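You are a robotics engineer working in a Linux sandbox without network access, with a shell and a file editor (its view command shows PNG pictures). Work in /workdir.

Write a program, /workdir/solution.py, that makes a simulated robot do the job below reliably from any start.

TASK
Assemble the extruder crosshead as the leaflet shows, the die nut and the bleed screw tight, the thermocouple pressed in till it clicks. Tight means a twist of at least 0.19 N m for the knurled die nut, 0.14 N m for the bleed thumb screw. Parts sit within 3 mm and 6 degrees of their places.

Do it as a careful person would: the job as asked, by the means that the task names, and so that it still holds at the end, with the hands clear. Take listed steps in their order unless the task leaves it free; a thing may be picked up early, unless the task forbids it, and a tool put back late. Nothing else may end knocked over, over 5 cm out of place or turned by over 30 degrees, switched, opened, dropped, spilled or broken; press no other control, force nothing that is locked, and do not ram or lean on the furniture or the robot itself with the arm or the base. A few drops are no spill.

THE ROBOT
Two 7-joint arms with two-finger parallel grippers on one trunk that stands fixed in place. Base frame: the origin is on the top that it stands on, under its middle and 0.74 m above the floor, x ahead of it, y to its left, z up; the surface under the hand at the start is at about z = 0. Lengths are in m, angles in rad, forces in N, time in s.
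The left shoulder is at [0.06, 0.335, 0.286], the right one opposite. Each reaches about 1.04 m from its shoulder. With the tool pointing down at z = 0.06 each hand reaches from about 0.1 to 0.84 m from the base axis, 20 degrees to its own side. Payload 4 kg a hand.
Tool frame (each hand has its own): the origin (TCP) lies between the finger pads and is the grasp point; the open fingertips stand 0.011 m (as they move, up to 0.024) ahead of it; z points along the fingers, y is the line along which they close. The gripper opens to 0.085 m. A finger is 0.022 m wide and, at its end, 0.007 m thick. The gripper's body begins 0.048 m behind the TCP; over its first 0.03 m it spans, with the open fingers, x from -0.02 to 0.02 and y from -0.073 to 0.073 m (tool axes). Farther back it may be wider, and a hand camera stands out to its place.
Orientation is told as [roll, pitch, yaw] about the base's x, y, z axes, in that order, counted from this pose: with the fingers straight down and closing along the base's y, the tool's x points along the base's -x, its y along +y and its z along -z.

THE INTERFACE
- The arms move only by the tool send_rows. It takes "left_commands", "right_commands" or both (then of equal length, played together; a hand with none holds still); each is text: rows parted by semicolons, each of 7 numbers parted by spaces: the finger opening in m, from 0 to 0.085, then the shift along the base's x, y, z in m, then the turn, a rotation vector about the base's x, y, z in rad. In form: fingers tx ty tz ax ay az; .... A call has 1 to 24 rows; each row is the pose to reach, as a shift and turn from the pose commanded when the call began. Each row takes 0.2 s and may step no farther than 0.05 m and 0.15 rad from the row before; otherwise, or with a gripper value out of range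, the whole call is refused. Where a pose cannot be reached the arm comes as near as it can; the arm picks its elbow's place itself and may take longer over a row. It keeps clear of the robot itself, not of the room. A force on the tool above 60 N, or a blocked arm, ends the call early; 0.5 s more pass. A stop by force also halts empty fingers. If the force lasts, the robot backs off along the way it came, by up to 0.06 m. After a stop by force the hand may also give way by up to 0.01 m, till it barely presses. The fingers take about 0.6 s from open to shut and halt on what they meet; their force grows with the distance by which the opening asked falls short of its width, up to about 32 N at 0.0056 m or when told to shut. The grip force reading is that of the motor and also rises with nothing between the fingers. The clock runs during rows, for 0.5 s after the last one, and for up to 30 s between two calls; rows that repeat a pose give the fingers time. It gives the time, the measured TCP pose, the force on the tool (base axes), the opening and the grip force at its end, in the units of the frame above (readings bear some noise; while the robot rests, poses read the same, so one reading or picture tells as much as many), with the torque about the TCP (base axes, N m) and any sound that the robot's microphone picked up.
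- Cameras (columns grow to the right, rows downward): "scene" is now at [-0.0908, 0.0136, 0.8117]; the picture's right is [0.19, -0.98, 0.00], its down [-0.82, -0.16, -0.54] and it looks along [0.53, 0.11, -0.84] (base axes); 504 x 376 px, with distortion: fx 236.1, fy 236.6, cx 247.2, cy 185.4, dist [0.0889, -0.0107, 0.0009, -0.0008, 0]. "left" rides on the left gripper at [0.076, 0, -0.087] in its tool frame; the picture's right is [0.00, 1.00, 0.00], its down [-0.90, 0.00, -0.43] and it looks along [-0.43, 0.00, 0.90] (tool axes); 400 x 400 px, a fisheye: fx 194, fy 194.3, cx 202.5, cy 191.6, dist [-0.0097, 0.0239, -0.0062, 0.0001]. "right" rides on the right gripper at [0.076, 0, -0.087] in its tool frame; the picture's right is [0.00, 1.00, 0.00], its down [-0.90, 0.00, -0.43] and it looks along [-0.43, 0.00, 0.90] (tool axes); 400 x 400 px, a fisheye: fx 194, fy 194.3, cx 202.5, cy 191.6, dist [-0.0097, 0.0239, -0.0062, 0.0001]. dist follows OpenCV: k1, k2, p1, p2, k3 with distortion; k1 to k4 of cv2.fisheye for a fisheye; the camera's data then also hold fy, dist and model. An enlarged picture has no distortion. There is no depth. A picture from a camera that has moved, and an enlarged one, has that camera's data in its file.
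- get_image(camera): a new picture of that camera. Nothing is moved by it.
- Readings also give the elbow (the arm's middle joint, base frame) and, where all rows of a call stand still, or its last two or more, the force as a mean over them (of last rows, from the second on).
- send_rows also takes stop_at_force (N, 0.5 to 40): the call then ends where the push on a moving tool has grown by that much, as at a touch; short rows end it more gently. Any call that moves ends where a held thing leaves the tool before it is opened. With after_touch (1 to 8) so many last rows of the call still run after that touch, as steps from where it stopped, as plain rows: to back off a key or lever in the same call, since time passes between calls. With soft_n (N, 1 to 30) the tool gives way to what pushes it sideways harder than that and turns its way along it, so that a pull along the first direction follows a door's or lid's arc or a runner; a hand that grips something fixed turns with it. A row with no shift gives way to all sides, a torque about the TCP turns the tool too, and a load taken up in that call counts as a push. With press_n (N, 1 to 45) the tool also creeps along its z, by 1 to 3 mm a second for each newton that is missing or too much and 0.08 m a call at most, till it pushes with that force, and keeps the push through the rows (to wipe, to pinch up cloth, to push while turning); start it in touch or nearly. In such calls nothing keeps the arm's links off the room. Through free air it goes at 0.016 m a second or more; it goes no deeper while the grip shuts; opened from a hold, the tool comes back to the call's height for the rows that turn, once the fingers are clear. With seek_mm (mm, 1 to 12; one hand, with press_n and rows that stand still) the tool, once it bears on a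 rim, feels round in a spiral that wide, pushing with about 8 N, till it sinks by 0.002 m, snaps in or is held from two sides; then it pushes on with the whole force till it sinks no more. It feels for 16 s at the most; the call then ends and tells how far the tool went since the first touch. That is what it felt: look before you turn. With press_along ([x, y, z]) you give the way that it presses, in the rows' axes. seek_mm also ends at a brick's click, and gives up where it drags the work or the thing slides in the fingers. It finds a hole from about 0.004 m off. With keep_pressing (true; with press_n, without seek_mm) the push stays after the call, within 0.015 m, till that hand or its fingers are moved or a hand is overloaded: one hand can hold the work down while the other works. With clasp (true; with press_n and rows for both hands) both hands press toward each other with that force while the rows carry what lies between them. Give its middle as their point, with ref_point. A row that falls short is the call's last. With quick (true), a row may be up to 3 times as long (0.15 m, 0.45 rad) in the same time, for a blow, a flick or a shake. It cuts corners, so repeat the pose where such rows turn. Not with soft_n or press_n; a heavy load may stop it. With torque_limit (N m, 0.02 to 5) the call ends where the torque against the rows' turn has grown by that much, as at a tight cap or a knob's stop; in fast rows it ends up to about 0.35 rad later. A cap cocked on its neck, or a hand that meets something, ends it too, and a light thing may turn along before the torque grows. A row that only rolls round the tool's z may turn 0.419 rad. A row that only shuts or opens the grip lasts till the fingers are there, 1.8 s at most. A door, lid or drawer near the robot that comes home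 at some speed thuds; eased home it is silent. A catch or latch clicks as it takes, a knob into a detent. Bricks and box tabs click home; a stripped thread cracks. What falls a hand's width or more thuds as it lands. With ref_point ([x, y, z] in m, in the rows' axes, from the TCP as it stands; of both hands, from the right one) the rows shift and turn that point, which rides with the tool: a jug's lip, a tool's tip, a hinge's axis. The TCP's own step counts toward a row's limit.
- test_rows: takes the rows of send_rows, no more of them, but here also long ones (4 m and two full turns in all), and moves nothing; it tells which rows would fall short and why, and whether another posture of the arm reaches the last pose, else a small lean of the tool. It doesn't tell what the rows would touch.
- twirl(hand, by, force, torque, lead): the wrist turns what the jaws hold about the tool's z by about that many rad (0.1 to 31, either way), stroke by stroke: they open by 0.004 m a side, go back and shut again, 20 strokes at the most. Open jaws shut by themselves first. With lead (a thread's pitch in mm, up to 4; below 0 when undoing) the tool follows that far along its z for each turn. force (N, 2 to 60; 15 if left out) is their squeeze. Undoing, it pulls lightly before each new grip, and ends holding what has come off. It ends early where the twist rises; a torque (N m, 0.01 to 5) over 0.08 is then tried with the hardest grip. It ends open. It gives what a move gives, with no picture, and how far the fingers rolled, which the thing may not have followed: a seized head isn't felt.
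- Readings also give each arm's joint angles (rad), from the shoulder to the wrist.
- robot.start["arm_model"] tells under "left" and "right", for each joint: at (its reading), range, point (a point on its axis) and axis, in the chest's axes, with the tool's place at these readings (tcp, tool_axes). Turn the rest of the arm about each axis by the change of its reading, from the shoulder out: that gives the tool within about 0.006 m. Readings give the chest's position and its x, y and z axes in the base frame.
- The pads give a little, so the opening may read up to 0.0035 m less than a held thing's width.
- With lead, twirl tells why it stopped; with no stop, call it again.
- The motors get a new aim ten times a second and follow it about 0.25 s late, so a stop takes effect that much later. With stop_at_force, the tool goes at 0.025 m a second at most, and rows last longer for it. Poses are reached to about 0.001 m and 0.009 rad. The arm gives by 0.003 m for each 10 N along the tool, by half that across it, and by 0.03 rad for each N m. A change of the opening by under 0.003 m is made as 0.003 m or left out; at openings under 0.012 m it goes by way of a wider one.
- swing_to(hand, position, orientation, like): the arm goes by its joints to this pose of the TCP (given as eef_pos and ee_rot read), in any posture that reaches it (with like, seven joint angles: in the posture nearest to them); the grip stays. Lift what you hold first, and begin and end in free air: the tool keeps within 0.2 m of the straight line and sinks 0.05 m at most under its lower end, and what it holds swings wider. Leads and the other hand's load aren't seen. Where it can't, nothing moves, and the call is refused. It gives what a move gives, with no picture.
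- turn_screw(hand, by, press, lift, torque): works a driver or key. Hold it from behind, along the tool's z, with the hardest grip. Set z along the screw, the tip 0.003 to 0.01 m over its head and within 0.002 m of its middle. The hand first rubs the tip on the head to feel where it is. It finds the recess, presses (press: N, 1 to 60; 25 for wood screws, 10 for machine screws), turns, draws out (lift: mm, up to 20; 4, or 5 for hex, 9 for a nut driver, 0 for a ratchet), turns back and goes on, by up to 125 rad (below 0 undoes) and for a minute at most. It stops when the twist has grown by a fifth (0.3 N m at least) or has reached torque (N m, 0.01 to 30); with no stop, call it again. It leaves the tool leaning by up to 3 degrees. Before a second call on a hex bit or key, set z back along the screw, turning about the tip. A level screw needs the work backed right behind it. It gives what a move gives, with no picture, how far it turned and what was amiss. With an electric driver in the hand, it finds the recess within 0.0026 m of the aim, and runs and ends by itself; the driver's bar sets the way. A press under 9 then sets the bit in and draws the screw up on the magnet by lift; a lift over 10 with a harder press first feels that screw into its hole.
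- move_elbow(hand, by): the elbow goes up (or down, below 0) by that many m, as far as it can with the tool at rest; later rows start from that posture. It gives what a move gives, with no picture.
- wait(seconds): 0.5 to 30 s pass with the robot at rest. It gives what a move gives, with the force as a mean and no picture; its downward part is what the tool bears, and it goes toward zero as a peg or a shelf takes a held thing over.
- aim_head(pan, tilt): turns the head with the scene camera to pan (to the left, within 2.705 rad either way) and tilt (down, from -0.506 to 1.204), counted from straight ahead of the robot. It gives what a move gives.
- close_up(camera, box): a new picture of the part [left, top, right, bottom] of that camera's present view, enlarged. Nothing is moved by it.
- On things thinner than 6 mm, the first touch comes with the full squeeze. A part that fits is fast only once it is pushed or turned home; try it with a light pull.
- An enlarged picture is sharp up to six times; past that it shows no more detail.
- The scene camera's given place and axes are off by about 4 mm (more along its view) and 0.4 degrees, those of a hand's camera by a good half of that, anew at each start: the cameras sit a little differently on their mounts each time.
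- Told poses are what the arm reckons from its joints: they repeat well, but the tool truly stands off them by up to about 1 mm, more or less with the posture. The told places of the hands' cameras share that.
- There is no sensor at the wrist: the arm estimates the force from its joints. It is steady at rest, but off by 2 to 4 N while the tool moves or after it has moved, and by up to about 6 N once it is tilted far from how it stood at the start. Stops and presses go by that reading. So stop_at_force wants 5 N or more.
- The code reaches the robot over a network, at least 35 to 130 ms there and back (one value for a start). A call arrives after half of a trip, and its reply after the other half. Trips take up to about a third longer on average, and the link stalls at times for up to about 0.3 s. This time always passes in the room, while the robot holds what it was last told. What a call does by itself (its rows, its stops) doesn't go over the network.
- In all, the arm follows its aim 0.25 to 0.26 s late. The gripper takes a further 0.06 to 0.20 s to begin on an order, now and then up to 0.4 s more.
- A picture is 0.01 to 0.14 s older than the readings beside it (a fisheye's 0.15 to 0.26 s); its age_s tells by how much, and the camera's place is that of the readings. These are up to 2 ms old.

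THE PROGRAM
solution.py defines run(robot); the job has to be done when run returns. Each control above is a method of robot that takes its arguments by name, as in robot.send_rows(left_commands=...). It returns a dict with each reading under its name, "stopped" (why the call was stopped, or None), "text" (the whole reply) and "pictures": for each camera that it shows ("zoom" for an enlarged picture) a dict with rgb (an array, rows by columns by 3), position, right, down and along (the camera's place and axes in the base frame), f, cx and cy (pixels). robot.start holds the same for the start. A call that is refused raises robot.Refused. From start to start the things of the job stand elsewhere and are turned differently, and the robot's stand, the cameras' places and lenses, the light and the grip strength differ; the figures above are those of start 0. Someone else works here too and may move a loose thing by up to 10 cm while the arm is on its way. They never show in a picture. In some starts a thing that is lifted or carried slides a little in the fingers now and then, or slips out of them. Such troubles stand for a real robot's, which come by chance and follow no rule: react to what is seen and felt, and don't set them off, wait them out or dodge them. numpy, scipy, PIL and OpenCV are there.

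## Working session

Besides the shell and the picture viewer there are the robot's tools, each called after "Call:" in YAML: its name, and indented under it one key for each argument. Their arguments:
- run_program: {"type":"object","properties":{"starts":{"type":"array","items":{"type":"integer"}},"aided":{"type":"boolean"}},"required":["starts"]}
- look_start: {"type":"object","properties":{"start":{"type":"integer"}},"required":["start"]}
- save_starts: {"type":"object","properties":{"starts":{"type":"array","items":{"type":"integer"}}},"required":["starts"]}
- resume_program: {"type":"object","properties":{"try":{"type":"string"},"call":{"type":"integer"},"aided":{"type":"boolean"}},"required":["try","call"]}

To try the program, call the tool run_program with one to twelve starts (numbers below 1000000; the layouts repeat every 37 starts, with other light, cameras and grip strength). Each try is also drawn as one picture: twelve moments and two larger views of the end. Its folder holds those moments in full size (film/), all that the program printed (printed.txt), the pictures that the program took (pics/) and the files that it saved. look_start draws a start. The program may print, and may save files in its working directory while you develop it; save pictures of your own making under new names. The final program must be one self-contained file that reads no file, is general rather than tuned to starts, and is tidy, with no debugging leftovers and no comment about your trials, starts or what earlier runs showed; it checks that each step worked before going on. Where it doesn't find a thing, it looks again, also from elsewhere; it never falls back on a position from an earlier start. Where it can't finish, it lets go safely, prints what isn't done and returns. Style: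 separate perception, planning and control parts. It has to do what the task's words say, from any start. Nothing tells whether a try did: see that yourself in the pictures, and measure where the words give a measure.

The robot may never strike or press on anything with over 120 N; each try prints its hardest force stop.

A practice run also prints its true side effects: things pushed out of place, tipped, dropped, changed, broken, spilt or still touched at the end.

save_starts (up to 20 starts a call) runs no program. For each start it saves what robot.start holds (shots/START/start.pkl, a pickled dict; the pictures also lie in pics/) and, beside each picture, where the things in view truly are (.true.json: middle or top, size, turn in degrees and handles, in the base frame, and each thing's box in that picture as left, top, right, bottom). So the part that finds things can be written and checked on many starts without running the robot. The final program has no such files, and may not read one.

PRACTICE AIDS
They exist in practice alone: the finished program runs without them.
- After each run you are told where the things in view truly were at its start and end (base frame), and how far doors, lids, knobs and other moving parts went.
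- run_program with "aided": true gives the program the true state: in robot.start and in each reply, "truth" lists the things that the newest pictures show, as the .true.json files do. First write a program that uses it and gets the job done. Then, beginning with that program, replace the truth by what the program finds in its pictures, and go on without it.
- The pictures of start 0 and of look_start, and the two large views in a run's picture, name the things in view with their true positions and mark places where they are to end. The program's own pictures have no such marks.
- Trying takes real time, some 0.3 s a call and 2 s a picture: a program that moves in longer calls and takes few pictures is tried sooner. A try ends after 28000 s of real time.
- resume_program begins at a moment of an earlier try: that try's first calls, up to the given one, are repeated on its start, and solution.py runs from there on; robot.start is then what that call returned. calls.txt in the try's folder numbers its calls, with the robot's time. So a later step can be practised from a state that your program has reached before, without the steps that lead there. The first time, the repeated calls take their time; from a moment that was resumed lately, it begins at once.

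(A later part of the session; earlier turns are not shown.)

```bash
cd /workdir; cat src/p0_base.py src/p1_shapes.py
```

```text
"""Assemble the extruder crosshead as its leaflet shows.

The file has five parts: models (the shapes of the parts, the bench and the robot), perception
(finding and measuring those shapes in pictures), planning (grips, postures and clear paths),
control (guarded moves) and the job itself. Lengths are in m unless a name or note says mm.
"""
from collections import defaultdict
from contextlib import suppress
from dataclasses import dataclass, replace
from functools import cached_property, lru_cache
from itertools import islice, product

import cv2
import numpy as np
from scipy.spatial.transform import Rotation

MM = 0.001
EX, EY, EZ = np.eye(3)
HANDS = ("left", "right")


def other(hand):
    return HANDS[hand == "left"]


class Trouble(Exception):
    """A step did not work; the message says what was seen or felt."""


# ======================================================================================
# Geometry
# ======================================================================================

def dot(a, b):
    return np.einsum("...i,...i", a, b)


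def unit(v):
    v = np.asarray(v, float)
    return v / np.maximum(np.sqrt(dot(v, v)), 1e-12)[..., None]


def turn(axis, angle):
    """Rotation matrix about a unit axis, or a stack of them for an array of angles."""
    x, y, z = axis
    cross = np.array([[0, -z, y], [z, 0, -x], [-y, x, 0]])
    angle = np.asarray(angle, float)[..., None, None]
    return np.eye(3) + np.sin(angle) * cross + (1 - np.cos(angle)) * (cross @ cross)


def frame(origin=(0, 0, 0), axes=np.eye(3)):
    """A pose as a 4 by 4 matrix, or a stack of them."""
    pose = np.zeros((*np.broadcast_shapes(np.shape(origin)[:-1], np.shape(axes)[:-2]), 4, 4))
    pose[..., :3, :3], pose[..., :3, 3], pose[..., 3, 3] = axes, origin, 1
    return pose


def inverse(pose):
    return frame(-pose[:3, 3] @ pose[:3, :3], pose[:3, :3].T)


def placed(pose, points):
    """Points given in a frame, expressed in that frame's parent."""
    if pose.ndim > 2:
        return points @ pose[..., :3, :3].swapaxes(-1, -2) + pose[..., None, :3, 3]
    return np.asarray(points) @ pose[:3, :3].T + pose[:3, 3]


def local(pose, points):
    """Points given in a frame's parent, expressed in that frame."""
    return (np.asarray(points) - pose[:3, 3]) @ pose[:3, :3]


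def shifted(pose, shift):
    return frame(pose[..., :3, 3] + shift, pose[..., :3, :3])


def turned(pose, rotation, about):
    return frame(about + rotation @ (pose[:3, 3] - about), rotation @ pose[:3, :3])


def nudged(pose, twist):
    """The pose moved by a small shift and rotation vector, both in its own axes."""
    return pose @ frame(twist[:3], Rotation.from_rotvec(twist[3:]).as_matrix())


def axes_along(z):
    """Some right-handed axes with the given z."""
    z = unit(z)
    x = unit(np.cross(EY if abs(z[1]) < 0.9 else EX, z))
    return np.c_[x, np.cross(z, x), z]


def angle_between(a, b):
    return float(np.arccos(np.clip(unit(a) @ unit(b), -1, 1)))


def level_distance(a, b):
    return float(np.hypot(a[0] - b[0], a[1] - b[1]))


# ======================================================================================
# Models: solids
# ======================================================================================

MATERIALS = ("steel", "gunmetal", "black", "hole", "ceramic", "brass", "red", "yellow", "copper",
             "blue", "cream", "paper", "wall")


class Block:
    """A box, given by its x, y and z ranges in mm."""

    def __init__(self, x, y, z, material="black", pose=np.eye(4)):
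        ranges = np.array([x, y, z], float) * MM
        self.pose = pose @ frame(ranges.mean(1))
        self.half = np.abs(ranges[:, 1] - ranges[:, 0]) / 2
        self.radius = np.linalg.norm(self.half)
        self.material = MATERIALS.index(material)

    def distance(self, points):
        x, y, z = (np.abs(points) - self.half).T
        outside = np.sqrt(np.maximum(x, 0) ** 2 + np.maximum(y, 0) ** 2 + np.maximum(z, 0) ** 2)
        return outside + np.minimum(np.maximum(np.maximum(x, y), z), 0)

    def hit(self, origins, rays):
        """Range, normal and material where each ray first meets the solid (range inf if it misses)."""
        step = 1 / np.where(np.abs(rays) < 1e-12, 1e-12, rays)
        enter = -origins * step - self.half * np.abs(step)
        near, far = enter.max(1), (enter + 2 * self.half * np.abs(step)).min(1)
        normals = -np.sign(rays) * (enter == near[:, None])
        ranges = np.where((near <= far) & (far > 0), np.maximum(near, 0), np.inf)
        return ranges, normals, np.full(len(rays), self.material)

    def edges(self, eye, spacing):
        """Points on the edges and the edges' directions there."""
        points, directions = [], []
        for along in range(3):
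            count = int(2 * self.half[along] / spacing)
            run = (np.arange(count) + 0.5) * 2 / max(count, 1) - 1
            for corner in ((-1, -1), (-1, 1), (1, -1), (1, 1)):
                points.append(np.roll(np.c_[run, np.tile(corner, (count, 1))], along, 1) * self.half)
                directions.append(np.tile(np.eye(3)[along], (count, 1)))
        return np.vstack(points), np.vstack(directions)

    def skin(self, spacing):
        """Points spread over the surface."""
        steps = [np.linspace(-1, 1, int(np.ceil(2 * h / spacing)) + 1) for h in self.half]
        grid = np.stack(np.meshgrid(*steps), -1).reshape(-1, 3)
        return grid[np.abs(grid).max(1) == 1] * self.half


class Lathed:
    """A solid of revolution about z. Its outline is a list of (r, z) in mm, running outward along
    the underside, up and back in; a material's name in the list holds for the faces after it."""

    def __init__(self, outline, pose=np.eye(4)):
        corners, materials, material = [], [], "black"
        for item in outline:
            if isinstance(item, str):
                material = item
            else:
                corners.append(item)
                materials.append(MATERIALS.index(material))
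        corners = np.array(corners, float) * MM
        middle = (corners[:, 1].min() + corners[:, 1].max()) / 2
        self.pose = pose @ frame((0, 0, middle))
        self.corners = corners - (0, middle)
        self.materials = np.array(materials[1:])
        self.runs = np.diff(self.corners, axis=0)
        self.normals = unit(self.runs)[:, ::-1] * (1, -1)
        self.offsets = (self.normals * self.corners[:-1]).sum(1)
        self.radius, self.half = np.linalg.norm(self.corners, axis=1).max(), self.corners.max(0)[[0, 0, 1]]

    def distance(self, points):
        r, z = np.hypot(points[:, 0], points[:, 1]), points[:, 2]
        (r0, z0), (dr, dz) = self.corners[:-1].T[..., None], self.runs.T[..., None]
        share = np.clip(((r - r0) * dr + (z - z0) * dz) / (dr * dr + dz * dz), 0, 1)
        gap = np.sqrt(((r - r0 - share * dr) ** 2 + (z - z0 - share * dz) ** 2).min(0))
        crossed = ((z0 > z) != (z0 + dz > z)) & (r < r0 + (z - z0) * dr / np.where(dz == 0, 1, dz))
        return np.where(crossed.sum(0) % 2, -gap, gap)

    def hit(self, origins, rays):
        (a, b), (r0, z0), (dr, dz) = self.normals.T, self.corners[:-1].T, self.runs.T
        (ox, oy, oz), (dx, dy, dh) = origins.T[..., None], rays.T[..., None]
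        height = self.offsets - b * oz
        qa = a * a * (dx * dx + dy * dy) - (b * dh) ** 2
        qb = a * a * (ox * dx + oy * dy) + b * dh * height
        qc = a * a * (ox * ox + oy * oy) - height ** 2
        root = np.sqrt(np.maximum(qb * qb - qa * qc, 0))
        t = (np.stack([root, -root]) - qb) / np.where(np.abs(qa) < 1e-12, 1e-12, qa)
        r, z = np.hypot(ox + t * dx, oy + t * dy), oz + t * dh
        share = ((r - r0) * dr + (z - z0) * dz) / (dr * dr + dz * dz)
        on_face = (t > 0) & (share >= 0) & (share <= 1) & (np.abs(a * r + b * z - self.offsets) < 1e-6)
        t = np.where(on_face, t, np.inf).min(0)
        face, ranges = t.argmin(1), t.min(1)
        outward = unit((origins + np.minimum(ranges, 10)[:, None] * rays)[:, :2])
        return ranges, np.c_[outward * a[face, None], b[face]], self.materials[face]

    def edges(self, eye, spacing):
        """Points on the rims and on the outline as seen from the eye, and their directions."""
        points, directions = [], []
        for r, z in np.unique(self.corners[self.corners[:, 0] > 0], axis=0):
            angles = np.linspace(0, 2 * np.pi, max(12, int(2 * np.pi * r / spacing)), endpoint=False)
            points.append(np.c_[r * np.cos(angles), r * np.sin(angles), np.full(len(angles), z)])
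            directions.append(np.c_[-np.sin(angles), np.cos(angles), 0 * angles])
        aside, bearing = np.hypot(eye[0], eye[1]), np.arctan2(eye[1], eye[0])
        for start, run, (a, b), offset in zip(self.corners, self.runs, self.normals, self.offsets):
            count = int(np.linalg.norm(run) / spacing)
            if count and a * aside > abs(offset - b * eye[2]):
                r, z = (start + (np.arange(count)[:, None] + 0.5) / count * run).T
                for angle in bearing + np.arccos((offset - b * eye[2]) / (a * aside)) * np.array([-1, 1]):
                    side = np.array([np.cos(angle), np.sin(angle), 0])
                    points.append(r[:, None] * side + z[:, None] * EZ)
                    directions.append(np.tile(unit(run[0] * side + run[1] * EZ), (count, 1)))
        return np.vstack(points), np.vstack(directions)

    def skin(self, spacing):
        rings = [start + share * run for start, run in zip(self.corners, self.runs)
                 for share in np.linspace(0, 1, int(np.ceil(np.linalg.norm(run) / spacing)), endpoint=False)]
        return np.array([(r * np.cos(angle), r * np.sin(angle), z) for r, z in rings
                         for angle in np.linspace(0, 2 * np.pi, max(6, int(7 * r / spacing)), endpoint=False)])


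def rod(radius, bottom, top, material="black", at=(0, 0, 0), axes=np.eye(3)):
    """A plain cylinder, in mm."""
    outline = [material, (0, bottom), (radius, bottom), (radius, top), (0, top)]
    return Lathed(outline, frame(np.array(at) * MM, axes))


def spot(radius, at, material="hole", axes=np.eye(3)):
    """A round mark on a face, such as the mouth of a hole, in mm."""
    return Lathed([material, (radius, 0.02), (0, 0.02)], frame(np.array(at) * MM, axes))


class Shape:
    """A rigid union of solids. Nothing can be made out against one that is printed all over."""

    def __init__(self, *solids, printed=False):
        self.solids, self.printed = solids, printed
        middles = np.array([solid.pose[:3, 3] for solid in solids])
        self.middle = (middles.min(0) + middles.max(0)) / 2
        self.radius = max(np.linalg.norm(m - self.middle) + solid.radius for m, solid in zip(middles, solids))

    def hit(self, origins, rays):
        origins = np.broadcast_to(origins, rays.shape)
        ranges, normals, materials = np.full(len(rays), np.inf), np.zeros_like(rays), np.full(len(rays), -1)
        for solid in self.solids:
            toward = solid.pose[:3, 3] - origins
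            near = np.flatnonzero(dot(toward, toward) - dot(toward, rays) ** 2 < solid.radius ** 2)
            if len(near):
                t, normal, material = solid.hit(local(solid.pose, origins[near]), rays[near] @ solid.pose[:3, :3])
                first = t < ranges[near]
                near = near[first]
                ranges[near], materials[near] = t[first], material[first]
                normals[near] = normal[first] @ solid.pose[:3, :3].T
        return ranges, normals, materials

    def edges(self, eye, spacing):
        found = [(solid.pose, *solid.edges(local(solid.pose, eye), spacing)) for solid in self.solids]
        return (np.vstack([placed(pose, points) for pose, points, _ in found]),
                np.vstack([directions @ pose[:3, :3].T for pose, _, directions in found]))

    @lru_cache(maxsize=None)
    def skin(self, spacing):
        return np.vstack([placed(solid.pose, solid.skin(spacing)) for solid in self.solids])


@dataclass(eq=False)
class Body:
    """A shape somewhere in the base frame."""
    shape: Shape
    pose: np.ndarray

    @property
    def middle(self):
        return placed(self.pose, self.shape.middle)

    def moved(self, pose):
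        return replace(self, pose=pose)

    def skin(self, spacing):
        return placed(self.pose, self.shape.skin(spacing))

    def hit(self, eye, rays):
        """Range, normal and material where each ray from the eye meets the body."""
        ranges, normals, materials = self.shape.hit(local(self.pose, eye), rays @ self.pose[:3, :3])
        return ranges, normals @ self.pose[:3, :3].T, materials

    def hides(self, points, eye):
        """Whether the body stands between each point and the eye."""
        points, eye = local(self.pose, points), local(self.pose, eye)
        rays = unit(eye - points)
        return self.shape.hit(points + 0.4 * MM * rays, rays)[0] < np.linalg.norm(eye - points, axis=1) - 0.02


class Obstacles:
    """Bodies, each grown by a margin, set up for asking how far many points are from all of them."""

    def __init__(self, bodies, margins=0.0):
        self.solids = [(solid, body.pose @ solid.pose, margin)
                       for body, margin in zip(bodies, np.broadcast_to(margins, len(bodies)))
                       for solid in body.shape.solids if solid.half.min() > 0.1 * MM]
        self.middles = np.array([pose[:3, 3] for _, pose, _ in self.solids])
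        self.halves = np.array([np.abs(pose[:3, :3]) @ solid.half + margin for solid, pose, margin in self.solids])

    def distance(self, points, within):
        """Signed distances, capped at `within`."""
        flat = points.reshape(-1, 3)
        columns, gaps = np.ascontiguousarray(flat.T), np.full(len(flat), float(within))
        lows, highs = self.middles - self.halves - within, self.middles + self.halves + within
        around = (lows < columns.max(1, initial=-np.inf)) & (highs > columns.min(1, initial=np.inf))
        for k in np.flatnonzero(around.all(1)):
            near = np.flatnonzero((columns[2] < highs[k, 2]) & (columns[1] > lows[k, 1]) & (columns[1] < highs[k, 1])
                                  & (columns[2] > lows[k, 2]) & (columns[0] > lows[k, 0]) & (columns[0] < highs[k, 0]))
            if len(near):
                solid, pose, margin = self.solids[k]
                gaps[near] = np.minimum(gaps[near], solid.distance(local(pose, flat[near])) - margin)
        return gaps.reshape(points.shape[:-1])
```

```bash
cd /workdir; cat src/p1b_models.py src/p1c_robot.py
```

```text
# ======================================================================================
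# Models: the parts and the bench (sizes in mm)
# ======================================================================================

ALONG_X = turn(EY, np.pi / 2)
HEATER_HOLES = [(x, y) for x in (-35, 35) for y in (-35, 35)]

# The crosshead's frame lies on the bench under its bore: x toward the bleed block, y to the wall.
CROSSHEAD = Shape(
    Block((-135, 112), (-58, 58), (0, 8.3), "blue"),
    Block((-48, 48), (-48, 48), (8.3, 66), "steel"),
    Block((-128, -48), (-27, 27), (8.3, 62), "steel"),
    Block((48, 100), (-18, 18), (8.3, 56), "steel"),
    rod(29.5, -140, -128, "steel", (0, 0, 40.3), ALONG_X),
    Lathed(["steel", (0, 66), (21.25, 66), (21.25, 81), (20.2, 82), (16.3, 82), (15.4, 80.5), "hole", (0, 80.5)]),
    *(rod(5.5, 8.3, 14.5, "steel", (x, y, 0)) for x in (-120, 97) for y in (-45, 45)),
    *(spot(6.35, (x, y, 66)) for x, y in HEATER_HOLES),
    spot(3.1, (-68, 0, 62)),
    spot(4.2, (82, 0, 56)),
    Block((-108.35, -99.65), (-20.3, 20.3), (62, 62.02), "hole"))

RACK = Shape(
    Block((-96, 96), (-52, 52), (0, 24), "cream"),
    *(spot(6.35, (x, -24, 24)) for x in (-72, -24, 24, 72)),
    spot(4.2, (72, 24, 24)), spot(6.2, (24, 24, 24)), spot(3.1, (-24, 24, 24)),
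    Block((-76.35, -67.65), (3.7, 44.3), (24, 24.02), "hole"))
RACK_PLACE = frame((-0.285, -0.006, 0))

MAT = Block((-655, 645), (-350, 500), (-30, 0))
WALL = Shape(Block((-1500, 1500), (490, 600), (0, 540), "wall"),
             *(Block((side * 640, side * 730), (370, 520), (0, 900), "wall") for side in (-1, 1)))

LEAFLET = Shape(
    Block((-210.5, 210.5), (0, 1.5), (0, 305), "paper", frame((0, -0.096, 0), turn(EX, -0.52))),
    Block((-210.5, 210.5), (-94, 96), (0, 2), "paper"), printed=True)
# Until the leaflet is found, the arms keep out of the whole space before the wall where it may stand.
LEAFLET_ZONE = Shape(Block((-380, 380), (110, 490), (0, 270), "paper"), printed=True)


@dataclass(eq=False)
class Kind:
    """A kind of part. Its frame is at the middle of its underside, z up as it is fitted."""
    name: str
    shape: Shape
    count: int
    tilts: tuple        # tilts of its axis, in degrees, at which it can rest on the bench
    widths: tuple       # (width along y, lowest z, highest z) of each stretch that the pads can grip
    depths: tuple = ()  # the same along x, for a part that is not round

    @property
    def round(self):
        return not self.depths

    @cached_property
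    def height(self):
        return self.shape.skin(2 * MM)[:, 2].max()

    @lru_cache(maxsize=None)
    def rests(self):
        """Its poses at rest on the bench, with its middle over the origin."""
        turns = [turn(EY, np.radians(tilt)) for tilt in self.tilts]
        if not self.round:
            turns.append(turn(EY, np.pi / 2) @ turn(EZ, np.pi / 2))
        return [frame((*(-R[:2, 2] * self.height / 2), -(self.shape.skin(2 * MM) @ R[2]).min()), R) for R in turns]

    def steady_rests(self):
        """The rests in which it is safe to set it down: on a broad end or on its side."""
        def steady(rest):
            points = placed(rest, self.shape.skin(2 * MM))
            return np.linalg.norm(points[points[:, 2] < 0.3 * MM, :2], axis=1).max() > 4 * MM
        return [rest for rest in self.rests() if steady(rest)]


HEATER = Kind("cartridge heater", Shape(Lathed([
    "steel", (0, 0), (5.1, 0), (6.1, 1), (6.1, 41), "ceramic", (8.4, 41), (8.4, 59.5), (7.9, 60), (2.9, 60),
    "brass", (2.9, 65.6), (2.5, 66), (0, 66)])),
    4, (0, 87), ((12, 1, 41), (16.7, 41, 60)))
SLIDE = Kind("screen slide", Shape(
    Block((-4, 4), (-20, 20), (0, 47), "steel"), Block((-5.3, 5.3), (-18.3, 18.3), (47, 63), "red"),
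    Block((-7, 7), (-18.3, 18.3), (48.5, 61.3), "red"), Block((-5.3, 5.3), (-20, 20), (48.5, 61.3), "red"),
    spot(15, (4, 0, 19), "brass", ALONG_X), spot(15, (-4, 0, 19), "brass", ALONG_X.T)),
    1, (0, 86, 180), ((40, 0, 63),), ((8, 0, 47), (14.1, 47, 63)))
THERMOCOUPLE = Kind("thermocouple", Shape(Lathed([
    "steel", (0, 0), (2, 0), (2.8, 1), (2.8, 16), (7, 16), (7.8, 17), (7.8, 31), (7, 32),
    "yellow", (7, 51), (6, 52), (0, 52)])),
    1, (0, 93, 180), ((15.6, 16, 32), (14.1, 32, 52)))
SCREW = Kind("bleed screw", Shape(Lathed([
    "brass", (0, 0), (3, 0), (3.9, 1), (3.9, 13), (7, 13), (7, 18), (12.6, 18), (12.6, 30.4), (12, 31), (0, 31)])),
    1, (0, 65, 90, 180), ((7.8, 1, 13), (14, 13, 18), (25.8, 18, 31)))
CARTRIDGE = Kind("flow cartridge", Shape(Lathed([
    "steel", (0, 0), (14, 0), (15, 1), (15, 12), "black", (15, 14), "steel", (15, 26.2), "black", (15, 35),
    "steel", (15, 67), (13.9, 68), (7.2, 68), (6.2, 67), "hole", (0, 67)])),
    1, (0, 90, 180), ((30, 0, 68),))
TIP = Kind("guide tip", Shape(Lathed([
    "brass", (0, 0), (4.9, 0), (5.9, 1), (5.9, 19), (7.9, 19), (7.9, 28), (2, 40.3), (0, 40.3)])),
    1, (0, 88), ((11.8, 1, 19), (15.8, 19, 28)))
CUP = Kind("die cup", Shape(Lathed([
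    "black", (10, 12), (15.3, 12), (15.3, 1), (16.3, 0), (19, 0), (19, 33.2), (18.2, 34), (12, 34), (11.3, 33.2),
    (11.3, 28), (10, 28), (10, 12)])),
    1, (0, 90, 180), ((38.1, 0, 34),))
DIE = Kind("extrusion die", Shape(Lathed([
    "steel", (2.4, 6), (6, 0), (11, 0), (11, 6), (8, 6), (8, 17), (7, 18), (2.4, 18), "hole", (2.4, 6)])),
    1, (0, 103, 180), ((21.8, 0, 6), (16, 6, 17)))
RING = Kind("thrust ring", Shape(Lathed([
    "copper", (8.4, 0.8), (9.2, 0), (17.2, 0), (18, 0.8), (18, 8.2), (17.2, 9), (9.2, 9), (8.4, 8.2), (8.4, 0.8)])),
    1, (0, 90), ((36, 0, 9),))
NUT = Kind("die nut", Shape(Lathed([
    "hole", (11.9, 57), (22, 57), (22, 0), "gunmetal", (26, 0), (27, 1), (27, 62.2), (26, 63), (11.9, 63),
    (11.9, 57)])),
    1, (0, 90, 180), ((53.9, 0, 63),))
KINDS = (HEATER, SLIDE, THERMOCOUPLE, SCREW, CARTRIDGE, TIP, CUP, DIE, RING, NUT)


@dataclass(eq=False)
class Part(Body):
    kind: Kind
    grain: float = np.inf   # the pixel size of the picture in which it was found
    quality: float = 0.0    # how well it matched there

    @property
    def axis(self):
        return self.pose[:3, 2]


@dataclass(eq=False)
class Seat:
    """Where a part belongs on the crosshead (mm)."""
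    kind: Kind
    place: tuple        # of the part's underside, when it is home
    mouth: float        # how far above that it first meets its hole's rim
    clear: float        # how far above that it is clear of all that it goes over
    twist: float = 0.0  # N m to which it is screwed tight
    lead: float = 0.0   # of its thread

    def part(self, crosshead):
        """The part at home."""
        return Part(self.kind.shape, crosshead.pose @ frame(np.array(self.place) * MM), self.kind)


# The steps, in the leaflet's order.
SEATS = (*(Seat(HEATER, (x, y, 26), 40, 40) for x, y in HEATER_HOLES),
         Seat(SLIDE, (-104, 0, 22), 40, 40),
         Seat(THERMOCOUPLE, (-68, 0, 44), 18, 18),
         Seat(SCREW, (82, 0, 43), 13, 13, twist=0.19, lead=1.35),
         Seat(CARTRIDGE, (0, 0, 26), 56, 56),
         Seat(TIP, (0, 0, 74.5), 19.5, 19.5),
         Seat(CUP, (0, 0, 82), 12, 34),
         Seat(DIE, (0, 0, 110), 6, 6),
         Seat(RING, (0, 0, 116), 12, 12),
         Seat(NUT, (0, 0, 69), 13, 59, twist=0.25, lead=2))


# ======================================================================================
# Models: the robot (sizes in mm)
# ======================================================================================

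FINGERS_DOWN = np.diag([-1.0, 1.0, -1.0])
HAND_CAMERA = frame((0.076, 0, -0.087), np.c_[EY, (-0.902, 0, -0.432), (-0.432, 0, 0.902)])
PAD_LENGTH, PAD_WIDTH, WIDEST = 37.5 * MM, 22 * MM, 85 * MM

TRUNK = Body(Shape(
    rod(50, 0, 42),
    Block((-45, 40), (-34, 34), (42, 90)),
    Block((-45, 72), (-33, 33), (88, 104)),
    Block((-30, 16), (-22, 22), (0, 640), pose=frame((0, 0, 0.1), turn(EY, -0.19)))), np.eye(4))


def tip_reach(width):
    """How far the fingertips stand ahead of the TCP at an opening."""
    return np.sqrt((57 * MM) ** 2 - (width / 2 - 5.2 * MM) ** 2) - 32.7 * MM


@lru_cache(maxsize=None)
def hand_shape(opening_mm):
    """The gripper with its camera, in the tool frame."""
    half, tip = opening_mm / 2, tip_reach(opening_mm * MM) / MM
    link = np.array([0, 54 - half - 16, -80 - tip + 44])
    lean = frame(np.array([0, half + 16, tip - 44]) * MM, turn(EX, np.arctan2(-link[1], link[2])))
    fingers = [solid for side in (frame(), frame(axes=turn(EZ, np.pi))) for solid in (
        Block((-11, 11), (half, half + 6.5), (tip - 37.5, tip), pose=side),
        Block((-11, 11), (half + 6.5, half + 14), (tip - 44, tip - 6), pose=side),
        Block((-18, 18), (-14, 14), (-2, np.linalg.norm(link) + 12), pose=side @ lean))]
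    return Shape(*fingers, Block((-20, 20), (-42, 42), (-100, -48)), rod(38, -200, -100),
                 Block((-56, -30), (-17, 17), (-122, -84)), Block((36, 100), (-14, 14), (-120, -90)),
                 Block((0, 80), (-45, 45), (-175, -133)))


@lru_cache(maxsize=None)
def hand_points(opening_mm):
    """Points on the gripper's surface, closest together on the fingers."""
    return np.vstack([placed(solid.pose, solid.skin(8 * MM if k in (0, 1, 3, 4) else 19 * MM))
                      for k, solid in enumerate(hand_shape(opening_mm).solids)])


class Arm:
    """The kinematics of one arm, and its links as chains of balls."""
    # Each ball: the two points of the chain that it lies between, how far along, and its radius.
    BALLS = ([(1, 3, share, 0.058) for share in (0.15, 0.3, 0.45, 0.6, 0.75, 0.88)] + [(3, 5, 0, 0.072)]
             + [(3, 5, share, 0.05) for share in (0.2, 0.4, 0.6, 0.8)] + [(5, 7, 0, 0.06), (5, 7, 0.17, 0.05),
                                                                           (5, 7, 0.33, 0.042)])
    RADII = np.array([ball[3] for ball in BALLS])
    SWIVELS = np.radians([0, -20, 20, -40, 40, -60, 60, -80, 80])

    def __init__(self, model, chest):
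        self.low, self.high = np.array(model["range"]).T
        points = np.array([*model["point"], model["tcp"]]) + chest
        axes, tool = np.array(model["axis"]), np.array(model["tool_axes"]).T
        for j in range(6, -1, -1):
            back = turn(unit(axes[j]), -model["at"][j])
            points[j + 1:] = points[j] + (points[j + 1:] - points[j]) @ back.T
            axes[j + 1:], tool = axes[j + 1:] @ back.T, back @ tool
        self.points, self.axes, self.tool = points, np.round(axes), tool
        self.shoulder = np.array([*points[0, :2], points[1, 2]])
        self.upper, self.fore, self.hand = np.diff(points[[1, 3, 5, 7], 2])
        self.column = Body(Shape(rod(48, 0, 160), rod(64, 160, 345)), frame(self.shoulder * (1, 1, 0)))

    def forward(self, joints):
        """For each posture: the joints' places followed by the TCP's, the tool's axes, the joints' axes."""
        joints = np.atleast_2d(joints)
        rotation = np.tile(np.eye(3), (len(joints), 1, 1))
        chain, axes = np.tile(self.points, (len(joints), 1, 1)), np.empty((len(joints), 7, 3))
        for j in range(7):
            axes[:, j] = rotation @ self.axes[j]
            rotation = rotation @ turn(self.axes[j], joints[:, j])
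            chain[:, j + 1] = chain[:, j] + rotation @ (self.points[j + 1] - self.points[j])
        return chain, rotation @ self.tool, axes

    def tool_pose(self, joints):
        chain, rotation, _ = self.forward(joints)
        return frame(chain[0, 7], rotation[0])

    def balls(self, chain):
        return np.stack([chain[:, a] + share * (chain[:, b] - chain[:, a]) for a, b, share, _ in self.BALLS], 1)

    def bodies(self, joints, opening):
        """The whole arm as an obstacle."""
        chain, rotation, _ = self.forward(joints)
        ends = (self.shoulder, chain[0, 3], chain[0, 5], chain[0, 5] + 0.12 * rotation[0, :, 2])
        links = [rod(radius, -50, np.linalg.norm(b - a) / MM + over, at=a / MM, axes=axes_along(b - a))
                 for a, b, radius, over in zip(ends, ends[1:], (60, 56, 48), (55, 45, 0))]
        return [self.column, Body(Shape(*links), np.eye(4)),
                Body(hand_shape(round(opening / MM)), frame(chain[0, 7], rotation[0]))]

    def follow(self, joints, poses, steps=5):
        """The postures that the given ones slide into to reach the poses, and whether each got there."""
        joints = np.array(np.atleast_2d(joints), float)
        for _ in range(steps):
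            chain, rotation, axes = self.forward(joints)
            error = np.c_[poses[..., :3, 3] - chain[:, 7],
                          Rotation.from_matrix(poses[..., :3, :3] @ rotation.transpose(0, 2, 1)).as_rotvec()]
            slopes = np.concatenate([np.cross(axes, chain[:, 7:] - chain[:, :7]), axes], 2)
            damped = slopes.transpose(0, 2, 1) @ slopes + 1e-5 * np.eye(6)
            step = (slopes @ np.linalg.solve(damped, error[..., None]))[..., 0]
            joints += step / np.maximum(1, np.abs(step).max(1) / 0.4)[:, None]
        return joints, (np.linalg.norm(error, axis=1) < 0.002) & self.comfortable(joints)

    def strides(self, start, end):
        """A swing cut into pieces along each of which the tool keeps near the straight line."""
        path = self.forward(np.linspace(start, end, 9))[0][:, 7]
        astray = np.linalg.norm(path - np.linspace(path[0], path[-1], 9), axis=1).max()
        if astray < 0.15 and path[:, 2].min() > path[[0, -1], 2].min() - 0.03:
            return [end]
        return self.strides(start, (start + end) / 2) + self.strides((start + end) / 2, end)

    def comfortable(self, joints):
        """Whether each posture keeps off the joints' limits and off a straight elbow."""
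        return ((joints > self.low + 0.09) & (joints < self.high - 0.09)).all(-1) & (joints[..., 3] > 0.3)

    def postures(self, poses):
        """Postures that nearly reach a stack of poses, with the elbow swivelled out of its highest
        place by various angles. Returns each one's pose number, joints and swivel."""
        number, swivel = (grid.ravel() for grid in np.meshgrid(np.arange(len(poses)), self.SWIVELS))
        span = poses[number, :3, 3] - self.hand * poses[number, :3, 2] - self.shoulder
        cosine = ((span * span).sum(1) - self.upper ** 2 - self.fore ** 2) / (2 * self.upper * self.fore)
        bend, span = np.arccos(np.clip(cosine, -1, 1)), unit(span)
        up = unit(EZ - span * span[:, 2:])
        out = np.cos(swivel)[:, None] * up + np.sin(swivel)[:, None] * np.cross(span, up)
        lift = np.arctan2(self.fore * np.sin(bend), self.upper + self.fore * cosine)[:, None]
        z, y = np.cos(lift) * span + np.sin(lift) * out, np.cross(out, span)
        upper = np.stack([np.cross(y, z), y, z], 2)
        wrist = (upper @ turn(EY, bend)).transpose(0, 2, 1) @ poses[number, :3, :3] @ self.tool.T

        def euler(m, s):
            return np.c_[np.arctan2(s * m[:, 1, 2], s * m[:, 0, 2]), s * np.arccos(np.clip(m[:, 2, 2], -1, 1)),
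                         np.arctan2(s * m[:, 2, 1], -s * m[:, 2, 0])]

        joints = np.vstack([np.c_[euler(upper, s), bend, euler(wrist, t)]
                            for s in (1, -1) for t in (1, -1)]) * self.axes.sum(1)
        keep = self.comfortable(joints)
        return np.tile(number, 4)[keep], joints[keep], np.tile(swivel, 4)[keep]
```

```bash
cd /workdir; cat src/p2_view.py src/p3_match.py
```

```text
# ======================================================================================
# Perception: pictures and edge fitting
# ======================================================================================

def tint(rgb):
    """Brightness, redness and blueness, as logarithms, so that a change of light only shifts them."""
    r, g, b = np.moveaxis(np.log(rgb + 10), -1, 0)
    return np.stack([(r + g + b) / 3, r - g, b - g], -1)


class View:
    """One picture, with its camera's lens and place (`mount` corrects the told place) and the
    robot's bodies as they stood."""

    def __init__(self, picture, mount=np.eye(4), robot=()):
        self.rgb, self.robot = np.asarray(picture["rgb"]), robot
        self.told = frame(picture["position"], np.c_[picture["right"], picture["down"], picture["along"]])
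        self.told[:3, :3] = Rotation.from_matrix(self.told[:3, :3]).as_matrix()
        self.focal = np.array([picture["f"], picture.get("fy", picture["f"])])
        self.centre = np.array([picture["cx"], picture["cy"]])
        self.model, self.dist = picture.get("model"), picture.get("dist")
        self.size = np.array(self.rgb.shape[1::-1])
        self.smooth = cv2.GaussianBlur(self.rgb.astype(np.float32), (0, 0), 0.8)
        self.pose = self.told @ mount

    @cached_property
    def mat(self):
        """The tint of the green bench mat in this picture, which stands for its light."""
        tints = tint(self.smooth[::4, ::4]).reshape(-1, 3)
        green = tints[(tints[:, 1] < -0.04) & (tints[:, 2] < -0.06) & (tints[:, 1:].sum(1) < -0.17)]
        return np.median(green, axis=0) if len(green) > 100 else np.array([4.6, -0.15, -0.19])

    @property
    def eye(self):
        return self.pose[:3, 3]

    def project(self, points, pose=None):
        """Pixels of base-frame points; those outside the lens's field land far off the picture."""
        seen = local(self.pose if pose is None else pose, points)
        aside = np.maximum(np.hypot(seen[..., 0], seen[..., 1]), 1e-12)
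        angle = np.arctan2(aside, seen[..., 2])
        if self.model == "fisheye":
            out = angle * np.polyval([*self.dist[::-1], 1], angle ** 2)
        else:
            out = np.tan(np.minimum(angle, 1.3))
            if self.model == "radial":
                out = out * (1 + self.dist[0] * out ** 2 + self.dist[1] * out ** 4)
        out = np.where(angle < (1.08 if self.model else 1.3), out, 10)
        return seen[..., :2] * (out / aside)[..., None] * self.focal + self.centre

    def shows(self, pixels, border=2):
        return ((pixels >= border) & (pixels <= self.size - 1 - border)).all(-1)

    def pixel_size(self, point):
        return np.linalg.norm(point - self.eye) / self.focal[0]

    def rays(self, step):
        """A grid of sight lines over an enlarged picture, so many pixels apart."""
        pixels = np.stack(np.meshgrid(*(np.arange(2, size - 2, step) for size in self.size)), -1)
        return unit(np.dstack([(pixels - self.centre) / self.focal, np.ones(pixels.shape[:2])]) @ self.pose[:3, :3].T)


def sample(image, pixels):
    """Values of an image at a two-dimensional array of pixel places."""
    return cv2.remap(image, pixels.astype(np.float32), None, cv2.INTER_LINEAR, borderMode=cv2.BORDER_REPLICATE)


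class Outline:
    """The edges of a body that one view can see, and the picture's contrast across them."""

    def __init__(self, view, body, screens, reach):
        grain = view.pixel_size(body.pose[:3, 3])
        points, directions = body.shape.edges(local(body.pose, view.eye), max(4 * grain, 0.8 * MM))
        self.reach = max(2.5, reach / grain)
        world = placed(body.pose, points)
        keep = np.flatnonzero(view.shows(view.project(world), 4))
        for screen in (body, *view.robot, *screens):
            keep = keep[~screen.hides(world[keep], view.eye)]
        self.view, self.body, self.points, self.grain = view, body, points[keep], grain
        self.pixels = view.project(world[keep])
        along = unit(view.project(placed(body.pose, self.points + 1e-4 * directions[keep])) - self.pixels)
        self.normals = along[:, ::-1] * (1, -1)
        self.steps = np.arange(-np.ceil(self.reach) - 2, np.ceil(self.reach) + 2.1, 0.5)
        self.contrast = np.zeros((len(keep), len(self.steps)))
        if len(keep):
            across = self.pixels[:, None] + self.steps[:, None] * self.normals[:, None]
            colours = np.sqrt(sum(sample(view.smooth, across + k * along[:, None]) for k in (-1.5, 0, 1.5)) / 3 + 8)
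            self.contrast[:, 1:-1] = np.linalg.norm(colours[:, 2:] - colours[:, :-2], axis=2)

    def matches(self):
        """For each point, the offset in pixels to the likeliest edge, and a weight for it."""
        before, here, after = self.contrast[:, :-2], self.contrast[:, 1:-1], self.contrast[:, 2:]
        steps, rows = self.steps[1:-1], np.arange(len(here))
        peak = (here >= before) & (here > after) & (np.abs(steps) <= self.reach)
        strength = peak * here ** 2 / (here ** 2 + 0.35 ** 2)
        best = (strength * np.exp(-(steps / self.reach) ** 2)).argmax(1)
        a, b, c = before[rows, best], here[rows, best], after[rows, best]
        return steps[best] + 0.25 * (c - a) / np.maximum(2 * b - a - c, 1e-6), strength[rows, best]

    def agreement(self, poses, blur):
        """For each of many nearby poses of the body, how well its edges lie on those of the picture."""
        colours = np.sqrt(self.view.smooth + 8)
        gx, gy = (cv2.Sobel(colours, cv2.CV_32F, dx, 1 - dx) / 8 for dx in (1, 0))
        slopes = np.dstack([dot(gx, gx), 2 * dot(gx, gy), dot(gy, gy)])
        slopes = cv2.GaussianBlur(slopes / (slopes[..., :1] + slopes[..., 2:] + 0.3 ** 2), (0, 0), blur / self.grain)
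        few = slice(None, None, len(self.points) // 300 + 1)
        nx, ny = self.normals[few].T
        found = sample(slopes, self.view.project(placed(poses, self.points[few])))
        return dot(found, np.c_[nx * nx, nx * ny, ny * ny]).mean(1)

    def found(self):
        """Whether each point lies on an edge of the picture."""
        offsets, weights = self.matches()
        return (np.abs(offsets) < max(1.3, 0.3 * MM / self.grain)) & (weights > 0.2)


def fit_edges(arrange, spread, screens=(), reaches=(2, 1.5, 1, 0.5, 0.3), start=0.0):
    """Least-squares fit of models to the edges in pictures, within `reaches` (mm) that narrow.

    `arrange(x)` gives a list of (view, camera pose, body) for the unknowns x, which are expected
    within `spread` of zero. Returns x and the share of the edges that were found."""
    spread = np.asarray(spread, float)
    x = np.zeros(len(spread)) + start

    def outlines(reach):
        for view, pose, _ in arrange(x):
            view.pose = pose
        return [Outline(view, body, screens, reach) for view, _, body in arrange(x)]

    def across(lines, x):
        return np.concatenate([((view.project(placed(body.pose, line.points), pose) - line.pixels)
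                                * line.normals).sum(1) for line, (view, pose, body) in zip(lines, arrange(x))])

    for reach in reaches:
        lines = outlines(reach * MM)
        offsets, weights = map(np.concatenate, zip(*(line.matches() for line in lines)))
        scale = np.concatenate([np.full(len(line.points), max(0.5, line.reach / 4)) for line in lines])
        slopes = np.stack([across(lines, x + 0.01 * step) for step in np.diag(spread)], 1) / 0.01
        change = np.zeros(len(x))
        for _ in range(6):
            trust = 0.1 * weights / (scale ** 2 + (offsets - slopes @ change) ** 2) / (
                1 + ((offsets - slopes @ change) / (3 * scale)) ** 2)
            weighed = slopes.T * trust
            change = np.linalg.solve(weighed @ slopes + np.eye(len(x)), weighed @ offsets - x / spread)
        x = x + change * spread
    found = np.concatenate([line.found() for line in outlines(0)])
    return x, found.sum() / max(len(found), 12)


def fit_body(view, body, screens, spread, reaches=(2, 1.5, 1, 0.5, 0.3), about=None):
    """A body moved onto its edges in one view, and the share of them that was found. The spread is
    that of its shift along and turn about the axes of `about`: by default upright at its middle."""
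    about = frame(body.middle) if about is None else about

    def arrange(x):
        return [(view, view.pose, body.moved(nudged(about, x) @ inverse(about) @ body.pose))]

    x, support = fit_edges(arrange, spread, screens, reaches)
    return arrange(x)[0][2], support


# ======================================================================================
# Perception: finding shapes by their colours
# ======================================================================================

# Each material's tint against the mat's, as means and then spreads: first where the surface
# mirrors the bench, then where it mirrors the room above.
TINTS = {
    "steel": ((-0.33, 0.02, 0.02, 0.18, 0.06, 0.05), (0.58, 0.17, 0.15, 0.2, 0.03, 0.03)),
    "gunmetal": ((-0.57, 0.03, 0.05, 0.17, 0.04, 0.04), (0.48, 0.17, 0.16, 0.18, 0.03, 0.03)),
    "black": ((-1.29, -0.01, 0.05, 0.35, 0.06, 0.07), (-0.44, 0.11, 0.18, 0.24, 0.03, 0.05)),
    "hole": ((-1.21, 0.13, 0.11, 0.59, 0.06, 0.06), (-0.35, 0.18, 0.17, 0.69, 0.06, 0.1)),
    "ceramic": ((0.33, 0.17, 0.07, 0.2, 0.03, 0.03), (0.64, 0.19, 0.09, 0.15, 0.03, 0.03)),
    "brass": ((-0.58, 0.2, -0.34, 0.25, 0.08, 0.19), (0.29, 0.33, -0.41, 0.26, 0.07, 0.13)),
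    "red": ((-0.41, 1.1, 0.02, 0.2, 0.25, 0.04), (0.04, 0.9, 0.08, 0.15, 0.23, 0.04)),
    "yellow": ((0.13, 0.34, -0.3, 0.15, 0.03, 0.07), (0.3, 0.33, -0.58, 0.15, 0.05, 0.19)),
    "copper": ((0.3, 0.46, -0.17, 0.35, 0.17, 0.11), (0.3, 0.46, -0.17, 0.35, 0.17, 0.11)),
    "blue": ((-0.8, -0.23, 0.35, 0.15, 0.09, 0.08), (-0.0, -0.21, 0.43, 0.33, 0.06, 0.03)),
    "cream": ((-0.02, 0.18, 0.03, 0.43, 0.04, 0.03), (0.72, 0.2, 0.07, 0.15, 0.03, 0.03)),
    "paper": ((0.47, 0.2, 0.1, 0.3, 0.03, 0.03), (0.46, 0.2, 0.1, 0.24, 0.03, 0.03)),
    "wall": ((0.12, 0.12, 0.15, 0.25, 0.03, 0.03), (0.12, 0.12, 0.15, 0.25, 0.03, 0.03))}
MAT_SPREADS = ((0.13, 0.022, 0.022), (0.3, 0.035, 0.035))


def likelihood(tints, mean, spread):
    return (1 + (((tints - mean) / spread) ** 2).sum(-1) / 6) ** -4.5 / (14 * np.prod(spread))


def widened(mask, cells=1):
    return cv2.dilate(np.uint8(mask), np.ones((2 * cells + 1, 2 * cells + 1))) > 0


class Patch:
    """A grid of sight lines toward points, with the odds that each shows a material and not what is
    known to be there: the mat or one of the screens."""

    def __init__(self, view, points, screens):
        pixels, ranges = view.project(points), np.linalg.norm(points - view.eye, axis=2)
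        self.view, self.rays, self.known = view, unit(points - view.eye), {}
        self.tints = tint(sample(view.smooth, pixels)) - view.mat
        self.plain = (0.8 * likelihood(self.tints, 0, MAT_SPREADS[0])
                      + 0.2 * likelihood(self.tints, (-0.25, 0, 0), MAT_SPREADS[1]) + 0.1)
        self.open, self.backed = view.shows(pixels), np.zeros(ranges.shape, bool)
        for body in (*view.robot, *screens):
            depths, looks = looks_of(body, view.eye, self.rays)
            if body.shape.printed or body in view.robot:
                self.open &= ~widened(looks >= 0, 2)
                continue
            self.open &= depths > ranges - 15 * MM
            for material in np.unique(looks[looks >= 0] // 2):
                near = widened(looks // 2 == material)
                self.plain[near] += self.likelihood(2 * material, near) + self.likelihood(2 * material + 1, near)
                self.backed |= near

    def likelihood(self, look, where=Ellipsis):
        numbers = TINTS[MATERIALS[look // 2]][look % 2]
        return likelihood(self.tints[where], numbers[:3], numbers[3:])

    def odds(self, look):
        """Log odds for one look; a screen may hide what is sought, so it speaks less against it."""
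        if look not in self.known:
            ratio = np.clip(self.likelihood(look) / self.plain, np.where(self.backed, 0.3, 0.08), 12)
            self.known[look] = np.float32(np.log(ratio) * self.open)
        return self.known[look]


def looks_of(body, eye, rays):
    """The range at which each of a grid of sight lines meets the body, and what it shows there: twice
    the material's number, plus one where the surface mirrors what is above; below zero for a miss."""
    flat, toward = rays.reshape(-1, 3), body.middle - eye
    ranges, looks = np.full(len(flat), np.inf), np.full(len(flat), -1)
    near = np.flatnonzero(toward @ toward - (flat @ toward) ** 2 < body.shape.radius ** 2)
    if len(near):
        ranges[near], normals, materials = body.hit(eye, flat[near])
        looks[near] = 2 * materials + (flat[near, 2] > 2 * dot(flat[near], normals) * normals[:, 2])
    return ranges.reshape(rays.shape[:2]), looks.reshape(rays.shape[:2])


def square(view, centre, grain, half):
    """A square grid of points round a centre, facing the view's eye."""
    axes, steps = axes_along(centre - view.eye), np.arange(-half, half + 1) * grain
    return centre + steps[None, :, None] * axes[:, 0] + steps[:, None, None] * axes[:, 1]


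@dataclass
class Match:
    body: Body
    score: float        # the odds summed over its silhouette, in mm²
    quality: float      # their mean over the part of the silhouette that is in sight
    in_sight: float     # that part's share


def slide_to_fit(view, guesses, screens, grain, slack):
    """Slides each of several bodies, all near one sight line, level to where its colours fit best.
    Returns the matches, the best first."""
    centre, play = np.mean([body.middle for body in guesses], axis=0), int(slack / grain)
    distance, sight = np.linalg.norm(centre - view.eye), unit(centre - view.eye)
    towards = [body.middle - view.eye for body in guesses]
    halves = [int((1.05 * body.shape.radius + np.linalg.norm(np.cross(toward, sight))) * distance / (toward @ sight)
                  / grain) + 1 for body, toward in zip(guesses, towards)]
    mid = max(halves) + play
    points = square(view, centre, grain, mid)
    patch, matches = Patch(view, points, screens), []
    for body, toward, half in zip(guesses, towards, halves):
        window, wide = slice(mid - half, mid + half + 1), slice(mid - half - play, mid + half + play + 1)
        looks = looks_of(body, view.eye, patch.rays[window, window])[1]
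        scores = sum(cv2.matchTemplate(patch.odds(look)[wide, wide], np.float32(looks == look), cv2.TM_CCORR)
                     for look in np.unique(looks[looks >= 0]))
        row, column = np.unravel_index(scores.argmax(), scores.shape)
        ray = toward + (points[mid - play + row, mid - play + column] - centre) * (toward @ sight) / distance
        seen = patch.open[wide, wide][row:row + len(looks), column:column + len(looks)][looks >= 0]
        matches.append(Match(body.moved(shifted(body.pose, ray * toward[2] / ray[2] - toward)),
                             scores.max() * (grain / MM) ** 2, scores.max() / max(seen.sum(), 1), seen.mean()))
    return sorted(matches, key=lambda match: -match.score)


def spun(body, angles):
    """Copies of a body turned about the upright through its middle."""
    return [body.moved(turned(body.pose, turn(EZ, angle), body.middle)) for angle in angles]


def ground(xs, ys, z):
    """A level grid of points."""
    return np.stack([*np.meshgrid(xs, ys), np.full((len(ys), len(xs)), z)], -1)


def settle(view, body, screens, degrees, grain, slack):
    """The best match of a body that is turned by up to so many degrees from where it is thought to be."""
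    angles = np.radians(np.linspace(-degrees, degrees, 9 if degrees else 1))
    return slide_to_fit(view, spun(body, angles), screens, grain, slack)[0]


def find_crosshead(view):
    """The crosshead, roughly, from a wide view: steel on a blue plate with the rack beside it."""
    points = ground(np.arange(0, 0.9, 0.005), np.arange(-0.6, 0.6, 0.005), 0.02)
    patch = Patch(view, points, [])
    blue, steel = (cv2.blur(np.maximum(patch.odds(2 * MATERIALS.index(name) + 1), 0), (31, 31))
                   for name in ("blue", "steel"))
    promise, best = np.minimum(blue, steel), (0, None)
    for _ in range(3):
        seed = points[np.unravel_index(promise.argmax(), promise.shape)] * (1, 1, 0)
        promise[np.linalg.norm(points - seed, axis=2) < 0.18] = 0
        guesses = spun(Body(CROSSHEAD, frame(seed)), np.radians(range(0, 360, 12)))
        for match in slide_to_fit(view, guesses, [], 6 * MM, 0.1)[:4]:
            rack = settle(view, Body(RACK, match.body.pose @ RACK_PLACE), [], 0, 6 * MM, 0.04)
            if match.quality > 0.4 and match.score + max(rack.score, 0) > best[0]:
                best = match.score + max(rack.score, 0), match.body
    return best[1] and settle(view, best[1], [], 10, 3 * MM, 0.03).body


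def find_leaflet(view, near, screens):
    """The match of the leaflet, which stands within a hand's breadth or two of a given pose."""
    rough = settle(view, Body(LEAFLET, near), screens, 28, 10 * MM, 0.2).body
    return settle(view, settle(view, rough, screens, 7, 6 * MM, 0.03).body, screens, 2, 4 * MM, 0.012)


def hypotheses(eye, ray):
    """Every kind of part in every rest on the bench, with its middle on a sight line."""
    for kind in KINDS:
        for rest in kind.rests():
            part = Part(kind.shape, rest, kind)
            part = part.moved(shifted(rest, eye + ray * (part.middle[2] - eye[2]) / ray[2] - part.middle))
            upright = abs(part.axis[2]) > 0.99
            yield from spun(part, np.radians(range(0, (1 if kind.round else 180) if upright else 360, 30)))


def refined(view, part, screens, degrees=16, slack=5 * MM):
    """The best match of a part near where it is thought to be, as finely as the view allows."""
    grain = max(view.pixel_size(part.middle), part.shape.radius / 30)
    return settle(view, part, screens, 0 if part.kind.round and abs(part.axis[2]) > 0.99 else degrees, grain, slack)


def identify(view, ray, screens):
    """The matches of the parts that best explain what lies on a sight line, the best first."""
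    best = {}
    for match in slide_to_fit(view, list(hypotheses(view.eye, ray)), screens, 2 * MM, 0.03):
        best.setdefault((match.body.kind, round(match.body.axis[2], 2)), match)
    matches = [match for match in best.values() if match.score > 30]
    return sorted((refined(view, match.body, screens) for match in matches[:6] if match.score > matches[0].score / 2),
                  key=lambda match: -match.score)
```

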